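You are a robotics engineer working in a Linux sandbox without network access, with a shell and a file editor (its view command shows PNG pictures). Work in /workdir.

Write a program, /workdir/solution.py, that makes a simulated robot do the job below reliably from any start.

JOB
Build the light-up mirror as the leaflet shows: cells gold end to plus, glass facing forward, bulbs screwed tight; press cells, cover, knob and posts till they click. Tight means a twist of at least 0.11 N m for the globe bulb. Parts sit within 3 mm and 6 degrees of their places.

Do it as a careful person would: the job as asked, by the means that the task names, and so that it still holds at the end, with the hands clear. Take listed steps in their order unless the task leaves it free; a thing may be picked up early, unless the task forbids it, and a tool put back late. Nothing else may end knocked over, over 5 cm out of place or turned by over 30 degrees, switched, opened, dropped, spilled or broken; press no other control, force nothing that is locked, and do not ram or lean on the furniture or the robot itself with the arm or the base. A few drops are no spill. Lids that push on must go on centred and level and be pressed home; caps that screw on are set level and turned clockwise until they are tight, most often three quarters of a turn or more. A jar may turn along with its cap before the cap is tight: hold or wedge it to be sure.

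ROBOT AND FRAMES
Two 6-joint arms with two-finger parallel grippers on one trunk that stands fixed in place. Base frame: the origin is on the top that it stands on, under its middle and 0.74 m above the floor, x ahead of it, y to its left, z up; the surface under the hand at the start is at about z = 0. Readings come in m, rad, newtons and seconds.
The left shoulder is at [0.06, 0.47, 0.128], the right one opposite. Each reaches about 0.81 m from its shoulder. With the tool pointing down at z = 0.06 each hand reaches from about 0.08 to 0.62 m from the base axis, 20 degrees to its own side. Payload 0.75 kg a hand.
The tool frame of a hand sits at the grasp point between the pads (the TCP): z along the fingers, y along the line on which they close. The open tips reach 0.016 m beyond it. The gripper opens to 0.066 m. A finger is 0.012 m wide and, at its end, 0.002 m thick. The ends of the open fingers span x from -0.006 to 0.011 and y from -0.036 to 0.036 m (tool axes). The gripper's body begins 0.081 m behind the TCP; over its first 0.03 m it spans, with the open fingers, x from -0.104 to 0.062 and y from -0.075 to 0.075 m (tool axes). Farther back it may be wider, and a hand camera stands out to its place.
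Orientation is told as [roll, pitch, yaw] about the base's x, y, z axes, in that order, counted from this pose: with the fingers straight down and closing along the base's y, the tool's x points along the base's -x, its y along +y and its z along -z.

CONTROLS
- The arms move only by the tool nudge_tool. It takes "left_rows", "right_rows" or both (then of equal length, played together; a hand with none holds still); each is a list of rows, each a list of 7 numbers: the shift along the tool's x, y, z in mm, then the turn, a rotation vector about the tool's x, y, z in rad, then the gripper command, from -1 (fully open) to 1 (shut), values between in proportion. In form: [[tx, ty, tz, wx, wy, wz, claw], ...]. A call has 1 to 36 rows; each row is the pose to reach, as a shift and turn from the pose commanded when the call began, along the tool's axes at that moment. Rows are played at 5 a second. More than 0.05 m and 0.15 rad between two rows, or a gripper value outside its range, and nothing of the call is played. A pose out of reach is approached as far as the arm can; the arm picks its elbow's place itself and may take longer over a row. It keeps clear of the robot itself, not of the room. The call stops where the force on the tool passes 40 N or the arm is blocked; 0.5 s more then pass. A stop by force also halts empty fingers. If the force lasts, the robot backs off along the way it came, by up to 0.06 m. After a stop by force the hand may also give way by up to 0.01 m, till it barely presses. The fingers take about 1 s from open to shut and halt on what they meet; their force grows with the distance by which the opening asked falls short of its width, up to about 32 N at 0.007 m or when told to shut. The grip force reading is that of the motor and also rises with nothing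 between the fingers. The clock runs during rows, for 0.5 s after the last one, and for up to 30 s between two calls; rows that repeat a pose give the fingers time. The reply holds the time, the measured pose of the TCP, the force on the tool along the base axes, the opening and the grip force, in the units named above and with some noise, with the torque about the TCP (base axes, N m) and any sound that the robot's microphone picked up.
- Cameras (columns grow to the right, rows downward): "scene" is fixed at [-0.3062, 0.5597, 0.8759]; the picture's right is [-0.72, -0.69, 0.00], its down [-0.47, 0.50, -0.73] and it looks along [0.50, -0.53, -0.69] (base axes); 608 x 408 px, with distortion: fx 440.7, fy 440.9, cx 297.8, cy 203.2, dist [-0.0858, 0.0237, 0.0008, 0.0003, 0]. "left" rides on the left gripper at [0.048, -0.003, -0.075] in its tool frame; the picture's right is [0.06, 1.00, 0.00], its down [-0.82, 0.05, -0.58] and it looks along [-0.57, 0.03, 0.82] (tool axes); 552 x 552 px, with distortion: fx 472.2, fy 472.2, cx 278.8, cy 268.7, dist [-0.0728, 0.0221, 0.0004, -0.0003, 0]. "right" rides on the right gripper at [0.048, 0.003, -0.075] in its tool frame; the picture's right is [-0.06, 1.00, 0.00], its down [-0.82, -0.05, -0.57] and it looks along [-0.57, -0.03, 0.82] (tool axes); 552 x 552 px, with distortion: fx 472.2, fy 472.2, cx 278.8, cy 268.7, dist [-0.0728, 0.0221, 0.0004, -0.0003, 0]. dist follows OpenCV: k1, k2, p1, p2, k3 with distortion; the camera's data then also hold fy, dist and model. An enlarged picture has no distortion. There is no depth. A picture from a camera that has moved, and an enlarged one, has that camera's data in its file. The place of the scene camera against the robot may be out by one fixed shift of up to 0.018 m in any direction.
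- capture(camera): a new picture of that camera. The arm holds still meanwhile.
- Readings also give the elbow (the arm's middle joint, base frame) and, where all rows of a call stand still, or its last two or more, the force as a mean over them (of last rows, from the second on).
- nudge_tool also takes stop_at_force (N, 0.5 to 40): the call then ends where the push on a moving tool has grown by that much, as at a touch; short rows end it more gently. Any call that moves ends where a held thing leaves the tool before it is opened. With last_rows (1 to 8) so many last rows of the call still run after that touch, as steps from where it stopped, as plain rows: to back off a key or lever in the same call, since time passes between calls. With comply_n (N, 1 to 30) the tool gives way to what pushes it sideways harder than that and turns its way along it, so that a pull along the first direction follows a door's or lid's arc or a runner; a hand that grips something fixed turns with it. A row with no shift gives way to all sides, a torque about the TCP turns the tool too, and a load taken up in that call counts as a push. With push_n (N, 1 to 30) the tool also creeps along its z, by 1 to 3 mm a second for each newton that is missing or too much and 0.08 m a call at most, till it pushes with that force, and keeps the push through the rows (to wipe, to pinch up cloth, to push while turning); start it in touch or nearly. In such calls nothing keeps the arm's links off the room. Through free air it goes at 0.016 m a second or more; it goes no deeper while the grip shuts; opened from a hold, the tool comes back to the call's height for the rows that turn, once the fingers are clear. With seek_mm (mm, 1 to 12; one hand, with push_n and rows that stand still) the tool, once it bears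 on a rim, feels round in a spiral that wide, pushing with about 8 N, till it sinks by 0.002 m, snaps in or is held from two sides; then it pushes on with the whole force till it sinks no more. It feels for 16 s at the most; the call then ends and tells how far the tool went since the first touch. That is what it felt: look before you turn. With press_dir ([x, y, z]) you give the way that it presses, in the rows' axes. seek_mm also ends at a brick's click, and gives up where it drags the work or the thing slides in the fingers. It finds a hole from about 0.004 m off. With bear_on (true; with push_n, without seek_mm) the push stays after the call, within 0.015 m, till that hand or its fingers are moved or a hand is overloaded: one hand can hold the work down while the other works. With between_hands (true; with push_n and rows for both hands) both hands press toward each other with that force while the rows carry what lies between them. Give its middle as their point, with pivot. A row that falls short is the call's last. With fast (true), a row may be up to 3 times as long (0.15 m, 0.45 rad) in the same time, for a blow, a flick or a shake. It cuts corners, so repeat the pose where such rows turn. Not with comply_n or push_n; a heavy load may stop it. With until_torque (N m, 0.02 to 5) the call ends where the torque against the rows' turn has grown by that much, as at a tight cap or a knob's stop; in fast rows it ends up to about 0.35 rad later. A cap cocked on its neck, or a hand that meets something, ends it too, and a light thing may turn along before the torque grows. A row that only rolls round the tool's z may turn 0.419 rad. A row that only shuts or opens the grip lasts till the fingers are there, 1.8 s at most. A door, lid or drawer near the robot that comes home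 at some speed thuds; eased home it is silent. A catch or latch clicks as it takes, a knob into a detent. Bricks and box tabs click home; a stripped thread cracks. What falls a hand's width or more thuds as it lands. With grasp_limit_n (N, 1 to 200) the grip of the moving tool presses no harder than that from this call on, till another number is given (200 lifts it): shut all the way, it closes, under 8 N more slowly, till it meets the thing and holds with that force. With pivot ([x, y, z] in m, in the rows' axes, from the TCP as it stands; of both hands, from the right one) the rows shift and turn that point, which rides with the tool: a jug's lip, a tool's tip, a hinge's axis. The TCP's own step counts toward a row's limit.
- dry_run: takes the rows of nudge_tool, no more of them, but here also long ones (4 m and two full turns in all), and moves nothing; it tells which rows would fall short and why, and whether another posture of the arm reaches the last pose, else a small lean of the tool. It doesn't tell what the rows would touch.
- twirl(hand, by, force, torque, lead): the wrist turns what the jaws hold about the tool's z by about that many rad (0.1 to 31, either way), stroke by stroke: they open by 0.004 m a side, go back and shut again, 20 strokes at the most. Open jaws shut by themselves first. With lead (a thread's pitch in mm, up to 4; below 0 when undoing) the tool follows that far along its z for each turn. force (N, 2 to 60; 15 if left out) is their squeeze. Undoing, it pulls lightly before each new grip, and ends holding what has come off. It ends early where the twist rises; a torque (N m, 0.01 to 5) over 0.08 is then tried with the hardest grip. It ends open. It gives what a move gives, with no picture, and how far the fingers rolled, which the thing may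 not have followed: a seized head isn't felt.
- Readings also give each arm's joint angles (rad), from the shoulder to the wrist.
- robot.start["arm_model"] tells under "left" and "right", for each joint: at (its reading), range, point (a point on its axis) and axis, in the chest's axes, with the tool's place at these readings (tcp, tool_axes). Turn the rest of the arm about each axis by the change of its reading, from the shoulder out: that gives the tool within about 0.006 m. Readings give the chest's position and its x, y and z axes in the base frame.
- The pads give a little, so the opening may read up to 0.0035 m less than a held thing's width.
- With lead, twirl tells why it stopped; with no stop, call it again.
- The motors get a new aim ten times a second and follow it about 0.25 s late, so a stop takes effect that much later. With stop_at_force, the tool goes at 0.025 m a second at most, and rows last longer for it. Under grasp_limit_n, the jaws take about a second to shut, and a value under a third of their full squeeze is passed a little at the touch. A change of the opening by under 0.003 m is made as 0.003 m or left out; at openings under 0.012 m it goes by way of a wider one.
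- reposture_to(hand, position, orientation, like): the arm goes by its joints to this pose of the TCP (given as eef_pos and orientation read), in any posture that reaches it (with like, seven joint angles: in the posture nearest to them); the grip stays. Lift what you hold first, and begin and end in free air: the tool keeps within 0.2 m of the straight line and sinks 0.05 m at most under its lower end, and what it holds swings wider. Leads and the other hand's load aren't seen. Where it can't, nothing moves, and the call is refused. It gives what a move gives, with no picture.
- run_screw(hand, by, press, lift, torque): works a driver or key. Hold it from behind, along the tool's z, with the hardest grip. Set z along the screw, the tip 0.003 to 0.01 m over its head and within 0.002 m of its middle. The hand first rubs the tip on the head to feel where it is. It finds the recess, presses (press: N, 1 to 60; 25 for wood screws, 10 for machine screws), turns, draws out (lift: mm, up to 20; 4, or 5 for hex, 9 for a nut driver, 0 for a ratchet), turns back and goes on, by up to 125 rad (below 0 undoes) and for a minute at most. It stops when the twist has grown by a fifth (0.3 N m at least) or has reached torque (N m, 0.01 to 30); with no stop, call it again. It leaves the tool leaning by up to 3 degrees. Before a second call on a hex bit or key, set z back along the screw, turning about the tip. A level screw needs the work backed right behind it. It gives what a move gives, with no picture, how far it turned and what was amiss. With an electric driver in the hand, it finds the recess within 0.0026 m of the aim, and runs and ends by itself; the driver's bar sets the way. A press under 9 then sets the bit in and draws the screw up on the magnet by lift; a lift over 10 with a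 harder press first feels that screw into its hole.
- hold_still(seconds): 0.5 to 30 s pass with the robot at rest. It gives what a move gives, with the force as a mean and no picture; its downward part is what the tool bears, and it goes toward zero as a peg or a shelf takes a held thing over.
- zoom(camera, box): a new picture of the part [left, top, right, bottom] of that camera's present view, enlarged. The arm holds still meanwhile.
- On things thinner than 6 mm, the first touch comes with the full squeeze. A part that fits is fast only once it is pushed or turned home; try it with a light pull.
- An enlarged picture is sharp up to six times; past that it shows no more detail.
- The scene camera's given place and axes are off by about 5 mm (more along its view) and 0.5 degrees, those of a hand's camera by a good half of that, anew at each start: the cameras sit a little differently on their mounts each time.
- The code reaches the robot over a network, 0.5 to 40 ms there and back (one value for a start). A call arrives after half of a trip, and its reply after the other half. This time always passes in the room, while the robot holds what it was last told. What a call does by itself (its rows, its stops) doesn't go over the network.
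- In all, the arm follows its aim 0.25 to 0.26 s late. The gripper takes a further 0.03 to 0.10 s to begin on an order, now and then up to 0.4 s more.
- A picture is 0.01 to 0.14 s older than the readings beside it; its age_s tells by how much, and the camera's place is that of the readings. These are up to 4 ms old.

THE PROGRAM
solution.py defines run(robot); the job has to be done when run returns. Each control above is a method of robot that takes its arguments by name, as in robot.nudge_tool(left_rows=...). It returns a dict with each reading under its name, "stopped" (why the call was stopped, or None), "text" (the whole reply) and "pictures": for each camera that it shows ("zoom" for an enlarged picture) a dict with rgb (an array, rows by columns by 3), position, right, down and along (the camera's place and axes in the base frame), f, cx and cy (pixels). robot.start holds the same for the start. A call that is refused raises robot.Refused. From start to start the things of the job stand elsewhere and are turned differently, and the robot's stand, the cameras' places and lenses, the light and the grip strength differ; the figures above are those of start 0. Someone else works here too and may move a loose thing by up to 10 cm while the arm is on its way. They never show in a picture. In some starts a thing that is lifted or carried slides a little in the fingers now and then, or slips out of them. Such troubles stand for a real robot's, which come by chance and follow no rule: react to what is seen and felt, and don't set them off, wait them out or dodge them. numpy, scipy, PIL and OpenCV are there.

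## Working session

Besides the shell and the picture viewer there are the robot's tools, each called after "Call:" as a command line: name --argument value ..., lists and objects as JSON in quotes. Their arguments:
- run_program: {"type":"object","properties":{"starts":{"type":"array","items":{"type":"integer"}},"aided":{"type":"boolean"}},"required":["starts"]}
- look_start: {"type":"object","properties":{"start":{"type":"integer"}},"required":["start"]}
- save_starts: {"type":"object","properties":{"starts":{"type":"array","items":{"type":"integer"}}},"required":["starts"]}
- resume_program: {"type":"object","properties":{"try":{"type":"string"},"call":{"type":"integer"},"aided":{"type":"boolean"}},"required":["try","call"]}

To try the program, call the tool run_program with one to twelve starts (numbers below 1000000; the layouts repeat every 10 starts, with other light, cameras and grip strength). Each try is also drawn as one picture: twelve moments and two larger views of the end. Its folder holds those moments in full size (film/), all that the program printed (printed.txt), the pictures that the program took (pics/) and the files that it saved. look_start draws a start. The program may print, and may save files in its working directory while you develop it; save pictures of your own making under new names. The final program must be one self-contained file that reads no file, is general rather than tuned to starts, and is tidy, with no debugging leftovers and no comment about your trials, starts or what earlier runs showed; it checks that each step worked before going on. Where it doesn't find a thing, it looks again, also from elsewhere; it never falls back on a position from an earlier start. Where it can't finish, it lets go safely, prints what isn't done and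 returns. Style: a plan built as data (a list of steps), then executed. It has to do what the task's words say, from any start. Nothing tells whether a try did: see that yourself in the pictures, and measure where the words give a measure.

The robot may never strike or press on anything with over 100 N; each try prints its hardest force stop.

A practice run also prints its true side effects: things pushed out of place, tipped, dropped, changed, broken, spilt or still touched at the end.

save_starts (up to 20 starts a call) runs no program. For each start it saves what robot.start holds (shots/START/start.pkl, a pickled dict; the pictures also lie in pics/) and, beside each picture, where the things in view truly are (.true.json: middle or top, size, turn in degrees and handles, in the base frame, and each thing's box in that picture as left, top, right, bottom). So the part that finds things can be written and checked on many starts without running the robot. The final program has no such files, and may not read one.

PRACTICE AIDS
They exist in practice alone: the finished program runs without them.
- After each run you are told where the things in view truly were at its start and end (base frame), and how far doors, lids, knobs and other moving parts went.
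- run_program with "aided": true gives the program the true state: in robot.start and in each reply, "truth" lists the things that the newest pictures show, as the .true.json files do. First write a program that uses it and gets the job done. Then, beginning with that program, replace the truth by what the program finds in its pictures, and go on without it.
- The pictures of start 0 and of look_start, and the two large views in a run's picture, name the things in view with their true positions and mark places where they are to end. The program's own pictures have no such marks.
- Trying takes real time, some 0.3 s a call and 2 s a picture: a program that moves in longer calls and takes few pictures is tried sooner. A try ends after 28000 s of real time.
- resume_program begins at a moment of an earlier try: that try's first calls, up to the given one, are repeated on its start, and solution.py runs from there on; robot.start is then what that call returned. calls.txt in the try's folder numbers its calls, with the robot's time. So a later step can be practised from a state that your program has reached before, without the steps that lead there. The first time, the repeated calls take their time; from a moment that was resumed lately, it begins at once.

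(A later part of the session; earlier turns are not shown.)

Call:
run_program --starts '[142,143,144,145,146,147,148,149,150,151,152,153]'

```text
start 142: the program ran to its end; ended at 1915 s after 1026 calls; force stops 0; side effects: none; picture: runs/047_start142/film.png
truly, at the start (base frame, m): mirror panel middle [0.184, 0.314, 0.066], turned -6.0 degrees; bulb rail middle [0.171, 0.19, 0.04], turned -6.0 degrees; round magnifier middle [0.177, 0.252, 0.055], turned -6.0 degrees; blue cell middle [0.166, -0.229, 0.031], turned -90.0 degrees; blue cell middle [0.165, -0.315, 0.031], turned -90.0 degrees; battery cover middle [0.091, -0.237, 0.033], turned -90.0 degrees; dimmer knob middle [0.091, -0.327, 0.031], turned -90.0 degrees; grooved post middle [0.093, 0.261, 0.084], turned -96.0 degrees; grooved post middle [0.262, 0.243, 0.084], turned -96.0 degrees; globe bulb middle [0.224, -0.232, 0.035], turned -90.0 degrees; globe bulb middle [0.224, -0.312, 0.035], turned -90.0 degrees; globe bulb middle [0.284, -0.233, 0.035], turned -90.0 degrees; globe bulb middle [0.284, -0.313, 0.035], turned -90.0 degrees; bulb holder middle [0.179, -0.272, 0.014], turned -90.0 degrees; frame holder middle [0.177, 0.252, 0.012], turned -96.0 degrees
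truly, at the end (base frame, m): mirror panel middle [0.221, -0.001, 0.09], turned -90.0 degrees; bulb rail middle [0.221, -0.001, 0.166], turned -90.0 degrees; round magnifier middle [0.145, -0.092, 0.055], turned -90.0 degrees; battery cover middle [0.151, 0.062, 0.035], turned -90.0 degrees; dimmer knob middle [0.146, -0.03, 0.039], turned -90.0 degrees; grooved post middle [0.221, 0.1, 0.084], turned -90.0 degrees; grooved post middle [0.22, -0.1, 0.084], turned -90.0 degrees; globe bulb middle [0.221, 0.092, 0.194], turned -90.0 degrees; globe bulb middle [0.221, 0.03, 0.194], turned -91.0 degrees; globe bulb middle [0.221, -0.032, 0.194], turned -90.0 degrees; globe bulb middle [0.22, -0.094, 0.194], turned -90.0 degrees; bulb holder middle [0.175, -0.275, 0.014], turned -91.0 degrees; frame holder middle [0.177, 0.253, 0.012], turned -96.0 degrees
the mirror is built

start 143: the program ran to its end; ended at 1874 s after 1052 calls; force stops 0; side effects: none; picture: runs/047_start143/film.png
truly, at the start (base frame, m): mirror panel middle [0.147, 0.311, 0.066], turned 2.0 degrees; bulb rail middle [0.15, 0.187, 0.04], turned 2.0 degrees; round magnifier middle [0.149, 0.249, 0.055], turned 2.0 degrees; blue cell middle [0.163, -0.211, 0.031], turned -96.0 degrees; blue cell middle [0.154, -0.297, 0.031], turned -96.0 degrees; battery cover middle [0.088, -0.212, 0.033], turned -96.0 degrees; dimmer knob middle [0.079, -0.301, 0.031], turned -96.0 degrees; grooved post middle [0.064, 0.246, 0.084], turned -88.0 degrees; grooved post middle [0.234, 0.251, 0.084], turned -88.0 degrees; globe bulb middle [0.221, -0.22, 0.035], turned -96.0 degrees; globe bulb middle [0.212, -0.3, 0.035], turned -96.0 degrees; globe bulb middle [0.28, -0.226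, 0.035], turned -96.0 degrees; globe bulb middle [0.272, -0.306, 0.035], turned -96.0 degrees; bulb holder middle [0.172, -0.255, 0.014], turned -96.0 degrees; frame holder middle [0.149, 0.249, 0.012], turned -88.0 degrees
truly, at the end (base frame, m): mirror panel middle [0.221, -0.001, 0.09], turned -90.0 degrees; bulb rail middle [0.221, -0.001, 0.166], turned -91.0 degrees; round magnifier middle [0.145, -0.092, 0.055], turned -90.0 degrees; battery cover middle [0.151, 0.062, 0.035], turned -90.0 degrees; dimmer knob middle [0.146, -0.03, 0.039], turned -90.0 degrees; grooved post middle [0.222, 0.1, 0.084], turned -90.0 degrees; grooved post middle [0.22, -0.1, 0.084], turned -90.0 degrees; globe bulb middle [0.222, 0.092, 0.194], turned -91.0 degrees; globe bulb middle [0.221, 0.03, 0.194], turned -89.0 degrees; globe bulb middle [0.221, -0.032, 0.194], turned -90.0 degrees; globe bulb middle [0.22, -0.094, 0.194], turned -90.0 degrees; bulb holder middle [0.169, -0.258, 0.014], turned -97.0 degrees; frame holder middle [0.148, 0.251, 0.012], turned -88.0 degrees
the mirror is built

start 144: the program ran to its end; ended at 1918 s after 1047 calls; force stops 0; side effects: none; picture: runs/047_start144/film.png
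truly, at the start (base frame, m): mirror panel middle [0.146, 0.301, 0.066], turned -4.0 degrees; bulb rail middle [0.137, 0.177, 0.04], turned -4.0 degrees; round magnifier middle [0.141, 0.239, 0.055], turned -4.0 degrees; blue cell middle [0.169, -0.218, 0.031], turned -95.0 degrees; blue cell middle [0.162, -0.303, 0.031], turned -95.0 degrees; battery cover middle [0.094, -0.219, 0.033], turned -95.0 degrees; dimmer knob middle [0.087, -0.309, 0.031], turned -95.0 degrees; grooved post middle [0.057, 0.245, 0.084], turned -94.0 degrees; grooved post middle [0.226, 0.233, 0.084], turned -94.0 degrees; globe bulb middle [0.227, -0.225, 0.035], turned -95.0 degrees; globe bulb middle [0.22, -0.305, 0.035], turned -95.0 degrees; globe bulb middle [0.287, -0.23, 0.035], turned -95.0 degrees; globe bulb middle [0.28, -0.31, 0.035], turned -95.0 degrees; mirror leaflet middle [0.435, -0.001, 0.133], turned -90.0 degrees; mirror plinth middle [0.176, 0.0, 0.021], turned -90.0 degrees; frame holder middle [0.141, 0.239, 0.012], turned -94.0 degrees
truly, at the end (base frame, m): mirror panel middle [0.22, 0.0, 0.09], turned -90.0 degrees; bulb rail middle [0.221, 0.0, 0.166], turned -90.0 degrees; round magnifier middle [0.145, -0.092, 0.055], turned -90.0 degrees; battery cover middle [0.151, 0.062, 0.035], turned -90.0 degrees; dimmer knob middle [0.146, -0.03, 0.039], turned -90.0 degrees; grooved post middle [0.22, 0.1, 0.084], turned -90.0 degrees; grooved post middle [0.221, -0.1, 0.084], turned -90.0 degrees; globe bulb middle [0.221, 0.093, 0.194], turned -90.0 degrees; globe bulb middle [0.221, 0.031, 0.194], turned -90.0 degrees; globe bulb middle [0.221, -0.031, 0.194], turned -90.0 degrees; globe bulb middle [0.22, -0.093, 0.194], turned -89.0 degrees; bulb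 holder middle [0.177, -0.265, 0.014], turned -95.0 degrees; frame holder middle [0.141, 0.241, 0.012], turned -94.0 degrees
the mirror is built

start 145: the program ran to its end; ended at 1864 s after 1037 calls; force stops 0; side effects: none; picture: runs/047_start145/film.png
truly, at the start (base frame, m): mirror panel middle [0.155, 0.338, 0.066], turned 16.0 degrees; bulb rail middle [0.189, 0.219, 0.04], turned 16.0 degrees; round magnifier middle [0.172, 0.278, 0.055], turned 16.0 degrees; blue cell middle [0.16, -0.224, 0.031], turned -86.0 degrees; blue cell middle [0.166, -0.31, 0.031], turned -86.0 degrees; battery cover middle [0.086, -0.238, 0.033], turned -86.0 degrees; dimmer knob middle [0.093, -0.327, 0.031], turned -86.0 degrees; grooved post middle [0.09, 0.255, 0.084], turned -74.0 degrees; grooved post middle [0.254, 0.302, 0.084], turned -74.0 degrees; globe bulb middle [0.219, -0.222, 0.035], turned -86.0 degrees; globe bulb middle [0.225, -0.302, 0.035], turned -86.0 degrees; globe bulb middle [0.278, -0.218, 0.035], turned -86.0 degrees; globe bulb middle [0.284, -0.298, 0.035], turned -86.0 degrees; bulb holder middle [0.177, -0.266, 0.014], turned -86.0 degrees; frame holder middle [0.172, 0.278, 0.012], turned -74.0 degrees
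truly, at the end (base frame, m): mirror panel middle [0.22, -0.003, 0.09], turned -91.0 degrees; bulb rail middle [0.221, -0.002, 0.166], turned -91.0 degrees; round magnifier middle [0.145, -0.093, 0.055], turned -90.0 degrees; battery cover middle [0.151, 0.061, 0.035], turned -90.0 degrees; dimmer knob middle [0.145, -0.031, 0.039], turned -90.0 degrees; grooved post middle [0.221, 0.098, 0.084], turned -90.0 degrees; grooved post middle [0.22, -0.102, 0.084], turned -90.0 degrees; globe bulb middle [0.222, 0.091, 0.194], turned -91.0 degrees; globe bulb middle [0.221, 0.029, 0.194], turned -90.0 degrees; globe bulb middle [0.22, -0.033, 0.194], turned -90.0 degrees; globe bulb middle [0.219, -0.095, 0.194], turned -89.0 degrees; frame holder middle [0.172, 0.279, 0.012], turned -74.0 degrees; bulb holder middle [0.171, -0.271, 0.014], turned -87.0 degrees; mirror leaflet middle [0.439, -0.005, 0.133], turned -90.0 degrees
the mirror is built

start 146: the program ran to its end; ended at 1926 s after 1042 calls; force stops 0; side effects: none; picture: runs/047_start146/film.png
truly, at the start (base frame, m): mirror panel middle [0.147, 0.334, 0.066], turned 20.0 degrees; bulb rail middle [0.189, 0.217, 0.04], turned 20.0 degrees; round magnifier middle [0.168, 0.275, 0.055], turned 20.0 degrees; blue cell middle [0.168, -0.198, 0.031], turned -94.0 degrees; blue cell middle [0.162, -0.284, 0.031], turned -94.0 degrees; battery cover middle [0.093, -0.201, 0.033], turned -94.0 degrees; dimmer knob middle [0.087, -0.29, 0.031], turned -94.0 degrees; grooved post middle [0.088, 0.247, 0.084], turned -70.0 degrees; grooved post middle [0.248, 0.304, 0.084], turned -70.0 degrees; globe bulb middle [0.226, -0.205, 0.035], turned -94.0 degrees; globe bulb middle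 [0.221, -0.285, 0.035], turned -94.0 degrees; globe bulb middle [0.286, -0.209, 0.035], turned -94.0 degrees; globe bulb middle [0.28, -0.289, 0.035], turned -94.0 degrees; bulb holder middle [0.179, -0.242, 0.014], turned -94.0 degrees; frame holder middle [0.168, 0.275, 0.012], turned -70.0 degrees; mirror leaflet middle [0.446, 0.006, 0.133], turned -90.0 degrees
truly, at the end (base frame, m): mirror panel middle [0.221, -0.002, 0.09], turned -90.0 degrees; bulb rail middle [0.221, -0.002, 0.166], turned -90.0 degrees; round magnifier middle [0.145, -0.093, 0.055], turned -90.0 degrees; battery cover middle [0.151, 0.061, 0.035], turned -90.0 degrees; dimmer knob middle [0.146, -0.031, 0.039], turned -90.0 degrees; grooved post middle [0.221, 0.099, 0.084], turned -90.0 degrees; grooved post middle [0.221, -0.101, 0.084], turned -90.0 degrees; globe bulb middle [0.221, 0.091, 0.194], turned -91.0 degrees; globe bulb middle [0.221, 0.029, 0.194], turned -90.0 degrees; globe bulb middle [0.22, -0.033, 0.194], turned -88.0 degrees; globe bulb middle [0.22, -0.095, 0.194], turned -89.0 degrees; frame holder middle [0.167, 0.278, 0.012], turned -70.0 degrees; bulb holder middle [0.175, -0.246, 0.014], turned -95.0 degrees; mirror leaflet middle [0.446, 0.006, 0.133], turned -90.0 degrees
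mirror: it did not stay in its seat
the mirror is built

start 147: the program ran to its end; ended at 3230 s after 1191 calls; force stops 0; side effects: none; picture: runs/047_start147/film.png
truly, at the start (base frame, m): mirror panel middle [0.17, 0.326, 0.066], turned 4.0 degrees; bulb rail middle [0.18, 0.202, 0.04], turned 4.0 degrees; round magnifier middle [0.175, 0.264, 0.055], turned 4.0 degrees; blue cell middle [0.165, -0.209, 0.031], turned -96.0 degrees; blue cell middle [0.156, -0.295, 0.031], turned -96.0 degrees; battery cover middle [0.09, -0.21, 0.033], turned -96.0 degrees; dimmer knob middle [0.081, -0.299, 0.031], turned -96.0 degrees; grooved post middle [0.09, 0.257, 0.084], turned -86.0 degrees; grooved post middle [0.26, 0.27, 0.084], turned -86.0 degrees; globe bulb middle [0.223, -0.218, 0.035], turned -96.0 degrees; globe bulb middle [0.215, -0.298, 0.035], turned -96.0 degrees; globe bulb middle [0.283, -0.225, 0.035], turned -96.0 degrees; globe bulb middle [0.274, -0.304, 0.035], turned -96.0 degrees; bulb holder middle [0.174, -0.254, 0.014], turned -96.0 degrees; frame holder middle [0.175, 0.264, 0.012], turned -86.0 degrees
truly, at the end (base frame, m): mirror panel middle [0.221, -0.001, 0.09], turned -90.0 degrees; bulb rail middle [0.221, 0.0, 0.166], turned -90.0 degrees; round magnifier middle [0.174, 0.265, 0.055], turned 4.0 degrees; battery cover middle [0.151, 0.062, 0.035], turned -90.0 degrees; dimmer knob middle [0.146, -0.03, 0.039], turned -96.0 degrees; grooved post middle [0.221, 0.1, 0.084], turned -90.0 degrees; grooved post middle [0.221, -0.1, 0.084], turned -90.0 degrees; globe bulb middle [0.162, -0.001, 0.044], turned -141.0 degrees; globe bulb middle [0.214, -0.3, 0.035], turned -96.0 degrees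; globe bulb middle [0.282, -0.226, 0.035], turned -96.0 degrees; globe bulb middle [0.273, -0.306, 0.035], turned -96.0 degrees; frame holder middle [0.174, 0.265, 0.012], turned -86.0 degrees; bulb holder middle [0.173, -0.255, 0.014], turned -96.0 degrees; mirror leaflet middle [0.443, 0.014, 0.133], turned -88.0 degrees
knob: it is not as it was
bulb: it did not stay in its seat
bulb: no grasp is within reach
bulb: no grasp is within reach
bulb: no grasp is within reach
bulb: no grasp is within reach
bulb: no grasp is within reach
bulb: no grasp is within reach
bulb: no grasp is within reach
bulb: no grasp is within reach
giving up: the bulb cannot be fitted
not done: set bulb, screw bulb, set bulb, screw bulb, set bulb, screw bulb, set bulb, screw bulb, set magnifier

start 148: the program ran to its end; ended at 1882 s after 1032 calls; force stops 0; side effects: none; picture: runs/047_start148/film.png
truly, at the start (base frame, m): mirror panel middle [0.183, 0.333, 0.066], turned -2.0 degrees; bulb rail middle [0.178, 0.209, 0.04], turned -2.0 degrees; round magnifier middle [0.18, 0.271, 0.055], turned -2.0 degrees; blue cell middle [0.163, -0.231, 0.031], turned -89.0 degrees; blue cell middle [0.165, -0.317, 0.031], turned -89.0 degrees; battery cover middle [0.089, -0.24, 0.033], turned -89.0 degrees; dimmer knob middle [0.091, -0.33, 0.031], turned -89.0 degrees; grooved post middle [0.096, 0.274, 0.084], turned -92.0 degrees; grooved post middle [0.265, 0.268, 0.084], turned -92.0 degrees; globe bulb middle [0.222, -0.232, 0.035], turned -89.0 degrees; globe bulb middle [0.224, -0.312, 0.035], turned -89.0 degrees; globe bulb middle [0.282, -0.231, 0.035], turned -89.0 degrees; globe bulb middle [0.284, -0.311, 0.035], turned -89.0 degrees; bulb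 holder middle [0.178, -0.273, 0.014], turned -89.0 degrees; frame holder middle [0.18, 0.271, 0.012], turned -92.0 degrees; mirror leaflet middle [0.436, 0.007, 0.133], turned -91.0 degrees
truly, at the end (base frame, m): mirror panel middle [0.221, -0.003, 0.09], turned -90.0 degrees; bulb rail middle [0.22, -0.003, 0.166], turned -90.0 degrees; round magnifier middle [0.145, -0.094, 0.055], turned -90.0 degrees; battery cover middle [0.151, 0.06, 0.035], turned -90.0 degrees; dimmer knob middle [0.145, -0.032, 0.039], turned -90.0 degrees; grooved post middle [0.221, 0.098, 0.084], turned -90.0 degrees; grooved post middle [0.22, -0.102, 0.084], turned -90.0 degrees; globe bulb middle [0.221, 0.09, 0.194], turned -91.0 degrees; globe bulb middle [0.221, 0.028, 0.194], turned -90.0 degrees; globe bulb middle [0.22, -0.034, 0.194], turned -90.0 degrees; globe bulb middle [0.22, -0.096, 0.194], turned -90.0 degrees; bulb holder middle [0.175, -0.277, 0.014], turned -89.0 degrees; frame holder middle [0.18, 0.273, 0.012], turned -92.0 degrees
the mirror is built

start 149: the program ran to its end; ended at 1880 s after 1023 calls; force stops 0; side effects: none; picture: runs/047_start149/film.png
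truly, at the start (base frame, m): mirror panel middle [0.158, 0.306, 0.066], turned -7.0 degrees; bulb rail middle [0.143, 0.183, 0.04], turned -7.0 degrees; round magnifier middle [0.151, 0.244, 0.055], turned -7.0 degrees; blue cell middle [0.168, -0.224, 0.031], turned -90.0 degrees; blue cell middle [0.168, -0.31, 0.031], turned -90.0 degrees; battery cover middle [0.094, -0.231, 0.033], turned -90.0 degrees; dimmer knob middle [0.093, -0.321, 0.031], turned -90.0 degrees; grooved post middle [0.066, 0.254, 0.084], turned -97.0 degrees; grooved post middle [0.235, 0.234, 0.084], turned -97.0 degrees; globe bulb middle [0.227, -0.227, 0.035], turned -90.0 degrees; globe bulb middle [0.226, -0.307, 0.035], turned -90.0 degrees; globe bulb middle [0.287, -0.228, 0.035], turned -90.0 degrees; globe bulb middle [0.286, -0.308, 0.035], turned -90.0 degrees; mirror leaflet middle [0.434, 0.005, 0.133], turned -90.0 degrees; mirror plinth middle [0.176, 0.0, 0.021], turned -90.0 degrees; bulb holder middle [0.182, -0.267, 0.014], turned -90.0 degrees
truly, at the end (base frame, m): mirror panel middle [0.22, -0.001, 0.09], turned -90.0 degrees; bulb rail middle [0.221, -0.001, 0.166], turned -90.0 degrees; round magnifier middle [0.145, -0.092, 0.055], turned -90.0 degrees; battery cover middle [0.151, 0.062, 0.035], turned -90.0 degrees; dimmer knob middle [0.146, -0.03, 0.039], turned -90.0 degrees; grooved post middle [0.221, 0.1, 0.084], turned -90.0 degrees; grooved post middle [0.221, -0.1, 0.084], turned -90.0 degrees; globe bulb middle [0.222, 0.092, 0.194], turned -91.0 degrees; globe bulb middle [0.221, 0.03, 0.194], turned -90.0 degrees; globe bulb middle [0.221, -0.032, 0.194], turned -90.0 degrees; globe bulb middle [0.22, -0.094, 0.194], turned -90.0 degrees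; bulb holder middle [0.179, -0.269, 0.014], turned -91.0 degrees; frame holder middle [0.15, 0.246, 0.012], turned -96.0 degrees; mirror leaflet middle [0.434, 0.005, 0.133], turned -90.0 degrees
the mirror is built

start 150: the program ran to its end; ended at 2045 s after 1088 calls; force stops 0; side effects: none; picture: runs/047_start150/film.png
truly, at the start (base frame, m): mirror panel middle [0.176, 0.325, 0.066], turned -6.0 degrees; bulb rail middle [0.163, 0.202, 0.04], turned -6.0 degrees; round magnifier middle [0.17, 0.264, 0.055], turned -6.0 degrees; blue cell middle [0.153, -0.197, 0.031], turned -90.0 degrees; blue cell middle [0.153, -0.283, 0.031], turned -90.0 degrees; battery cover middle [0.079, -0.205, 0.033], turned -90.0 degrees; dimmer knob middle [0.079, -0.295, 0.031], turned -90.0 degrees; grooved post middle [0.085, 0.272, 0.084], turned -96.0 degrees; grooved post middle [0.254, 0.255, 0.084], turned -96.0 degrees; globe bulb middle [0.212, -0.2, 0.035], turned -90.0 degrees; globe bulb middle [0.212, -0.28, 0.035], turned -90.0 degrees; globe bulb middle [0.272, -0.2, 0.035], turned -90.0 degrees; globe bulb middle [0.272, -0.28, 0.035], turned -90.0 degrees; frame holder middle [0.17, 0.264, 0.012], turned -96.0 degrees; bulb holder middle [0.167, -0.24, 0.014], turned -90.0 degrees
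truly, at the end (base frame, m): mirror panel middle [0.22, 0.0, 0.09], turned -90.0 degrees; bulb rail middle [0.221, 0.0, 0.166], turned -90.0 degrees; round magnifier middle [0.146, -0.091, 0.055], turned -91.0 degrees; battery cover middle [0.151, 0.063, 0.035], turned -90.0 degrees; dimmer knob middle [0.146, -0.029, 0.039], turned -90.0 degrees; grooved post middle [0.221, 0.101, 0.084], turned -90.0 degrees; grooved post middle [0.221, -0.099, 0.084], turned -90.0 degrees; globe bulb middle [0.221, 0.093, 0.194], turned -91.0 degrees; globe bulb middle [0.221, 0.031, 0.194], turned -89.0 degrees; globe bulb middle [0.221, -0.031, 0.194], turned -90.0 degrees; globe bulb middle [0.22, -0.093, 0.194], turned -89.0 degrees; frame holder middle [0.169, 0.265, 0.012], turned -96.0 degrees; bulb holder middle [0.165, -0.244, 0.014], turned -91.0 degrees; mirror leaflet middle [0.434, 0.016, 0.133], turned -93.0 degrees
cell: the right arm was stopped
the mirror is built

start 151: the program ran to its end; ended at 1981 s after 1087 calls; force stops 0; side effects: none; picture: runs/047_start151/film.png
truly, at the start (base frame, m): mirror panel middle [0.161, 0.341, 0.066], turned 13.0 degrees; bulb rail middle [0.189, 0.22, 0.04], turned 13.0 degrees; round magnifier middle [0.175, 0.28, 0.055], turned 13.0 degrees; blue cell middle [0.158, -0.219, 0.031], turned -92.0 degrees; blue cell middle [0.154, -0.305, 0.031], turned -92.0 degrees; battery cover middle [0.083, -0.223, 0.033], turned -92.0 degrees; dimmer knob middle [0.079, -0.313, 0.031], turned -92.0 degrees; grooved post middle [0.092, 0.261, 0.084], turned -77.0 degrees; grooved post middle [0.258, 0.299, 0.084], turned -77.0 degrees; globe bulb middle [0.216, -0.224, 0.035], turned -92.0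 degrees; globe bulb middle [0.213, -0.304, 0.035], turned -92.0 degrees; globe bulb middle [0.276, -0.227, 0.035], turned -92.0 degrees; globe bulb middle [0.273, -0.307, 0.035], turned -92.0 degrees; bulb holder middle [0.169, -0.262, 0.014], turned -92.0 degrees; frame holder middle [0.175, 0.28, 0.012], turned -77.0 degrees
truly, at the end (base frame, m): mirror panel middle [0.221, -0.002, 0.09], turned -90.0 degrees; bulb rail middle [0.221, -0.002, 0.166], turned -90.0 degrees; round magnifier middle [0.145, -0.094, 0.055], turned -90.0 degrees; battery cover middle [0.151, 0.061, 0.035], turned -90.0 degrees; dimmer knob middle [0.145, -0.031, 0.039], turned -90.0 degrees; grooved post middle [0.221, 0.099, 0.084], turned -90.0 degrees; grooved post middle [0.22, -0.101, 0.084], turned -90.0 degrees; globe bulb middle [0.221, 0.091, 0.194], turned -90.0 degrees; globe bulb middle [0.221, 0.029, 0.194], turned -91.0 degrees; globe bulb middle [0.22, -0.033, 0.194], turned -90.0 degrees; globe bulb middle [0.22, -0.095, 0.194], turned -90.0 degrees; frame holder middle [0.175, 0.281, 0.012], turned -77.0 degrees; bulb holder middle [0.167, -0.266, 0.014], turned -94.0 degrees
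the mirror is built

start 152: the program ran to its end; ended at 1912 s after 1060 calls; force stops 0; side effects: none; picture: runs/047_start152/film.png
truly, at the start (base frame, m): mirror panel middle [0.184, 0.314, 0.066], turned -6.0 degrees; bulb rail middle [0.171, 0.19, 0.04], turned -6.0 degrees; round magnifier middle [0.178, 0.252, 0.055], turned -6.0 degrees; blue cell middle [0.166, -0.229, 0.031], turned -90.0 degrees; blue cell middle [0.165, -0.315, 0.031], turned -90.0 degrees; battery cover middle [0.091, -0.237, 0.033], turned -90.0 degrees; dimmer knob middle [0.091, -0.327, 0.031], turned -90.0 degrees; grooved post middle [0.093, 0.261, 0.084], turned -96.0 degrees; grooved post middle [0.262, 0.243, 0.084], turned -96.0 degrees; globe bulb middle [0.224, -0.233, 0.035], turned -90.0 degrees; globe bulb middle [0.224, -0.313, 0.035], turned -90.0 degrees; globe bulb middle [0.284, -0.233, 0.035], turned -90.0 degrees; globe bulb middle [0.284, -0.313, 0.035], turned -90.0 degrees; bulb holder middle [0.179, -0.272, 0.014], turned -90.0 degrees; frame holder middle [0.178, 0.252, 0.012], turned -96.0 degrees; mirror leaflet middle [0.446, 0.0, 0.133], turned -90.0 degrees
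truly, at the end (base frame, m): mirror panel middle [0.22, -0.001, 0.09], turned -90.0 degrees; bulb rail middle [0.221, 0.0, 0.166], turned -90.0 degrees; round magnifier middle [0.146, -0.092, 0.055], turned -90.0 degrees; battery cover middle [0.151, 0.062, 0.035], turned -90.0 degrees; dimmer knob middle [0.146, -0.03, 0.039], turned -90.0 degrees; grooved post middle [0.221, 0.1, 0.084], turned -90.0 degrees; grooved post middle [0.221, -0.1, 0.084], turned -90.0 degrees; globe bulb middle [0.221, 0.093, 0.194], turned -91.0 degrees; globe bulb middle [0.221, 0.031, 0.194], turned -89.0 degrees; globe bulb middle [0.221, -0.031, 0.194], turned -105.0 degrees; globe bulb middle [0.221, -0.093, 0.194], turned -88.0 degrees; bulb holder middle [0.177, -0.275, 0.014], turned -91.0 degrees; frame holder middle [0.177, 0.254, 0.012], turned -96.0 degrees
the mirror is built

start 153: the program ran to its end; ended at 1857 s after 1013 calls; force stops 0; side effects: none; picture: runs/047_start153/film.png
truly, at the start (base frame, m): mirror panel middle [0.147, 0.311, 0.066], turned 2.0 degrees; bulb rail middle [0.15, 0.187, 0.04], turned 2.0 degrees; round magnifier middle [0.149, 0.249, 0.055], turned 2.0 degrees; blue cell middle [0.163, -0.211, 0.031], turned -96.0 degrees; blue cell middle [0.154, -0.297, 0.031], turned -96.0 degrees; battery cover middle [0.088, -0.212, 0.033], turned -96.0 degrees; dimmer knob middle [0.079, -0.301, 0.031], turned -96.0 degrees; grooved post middle [0.064, 0.246, 0.084], turned -88.0 degrees; grooved post middle [0.234, 0.251, 0.084], turned -88.0 degrees; globe bulb middle [0.221, -0.22, 0.035], turned -96.0 degrees; globe bulb middle [0.212, -0.3, 0.035], turned -96.0 degrees; globe bulb middle [0.28, -0.226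, 0.035], turned -96.0 degrees; globe bulb middle [0.272, -0.306, 0.035], turned -96.0 degrees; bulb holder middle [0.172, -0.255, 0.014], turned -96.0 degrees; frame holder middle [0.149, 0.249, 0.012], turned -88.0 degrees; mirror leaflet middle [0.442, -0.003, 0.133], turned -90.0 degrees
truly, at the end (base frame, m): mirror panel middle [0.22, -0.002, 0.09], turned -90.0 degrees; bulb rail middle [0.22, -0.002, 0.166], turned -90.0 degrees; round magnifier middle [0.145, -0.093, 0.055], turned -90.0 degrees; battery cover middle [0.151, 0.061, 0.035], turned -90.0 degrees; dimmer knob middle [0.145, -0.031, 0.039], turned -91.0 degrees; grooved post middle [0.221, 0.099, 0.084], turned -90.0 degrees; grooved post middle [0.22, -0.101, 0.084], turned -90.0 degrees; globe bulb middle [0.221, 0.091, 0.194], turned -91.0 degrees; globe bulb middle [0.221, 0.029, 0.194], turned -90.0 degrees; globe bulb middle [0.22, -0.033, 0.194], turned -90.0 degrees; globe bulb middle [0.22, -0.095, 0.194], turned -90.0 degrees; bulb holder middle [0.17, -0.258, 0.014], turned -97.0 degrees; frame holder middle [0.148, 0.251, 0.012], turned -88.0 degrees
the mirror is built
```

```bash
cd /workdir; cat runs/047_start147/printed.txt | tail -30; wc -l runs/047_start147/calls.txt; ls runs/047_start147/pics | wc -l; grep -n "twirl" runs/047_start147/calls.txt | head
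```

```text
knob: it is not as it was
bulb: it did not stay in its seat
bulb: no grasp is within reach
bulb: no grasp is within reach
bulb: no grasp is within reach
bulb: no grasp is within reach
bulb: no grasp is within reach
bulb: no grasp is within reach
bulb: no grasp is within reach
bulb: no grasp is within reach
giving up: the bulb cannot be fitted
not done: set bulb, screw bulb, set bulb, screw bulb, set bulb, screw bulb, set bulb, screw bulb, set magnifier
1191 runs/047_start147/calls.txt
688
```

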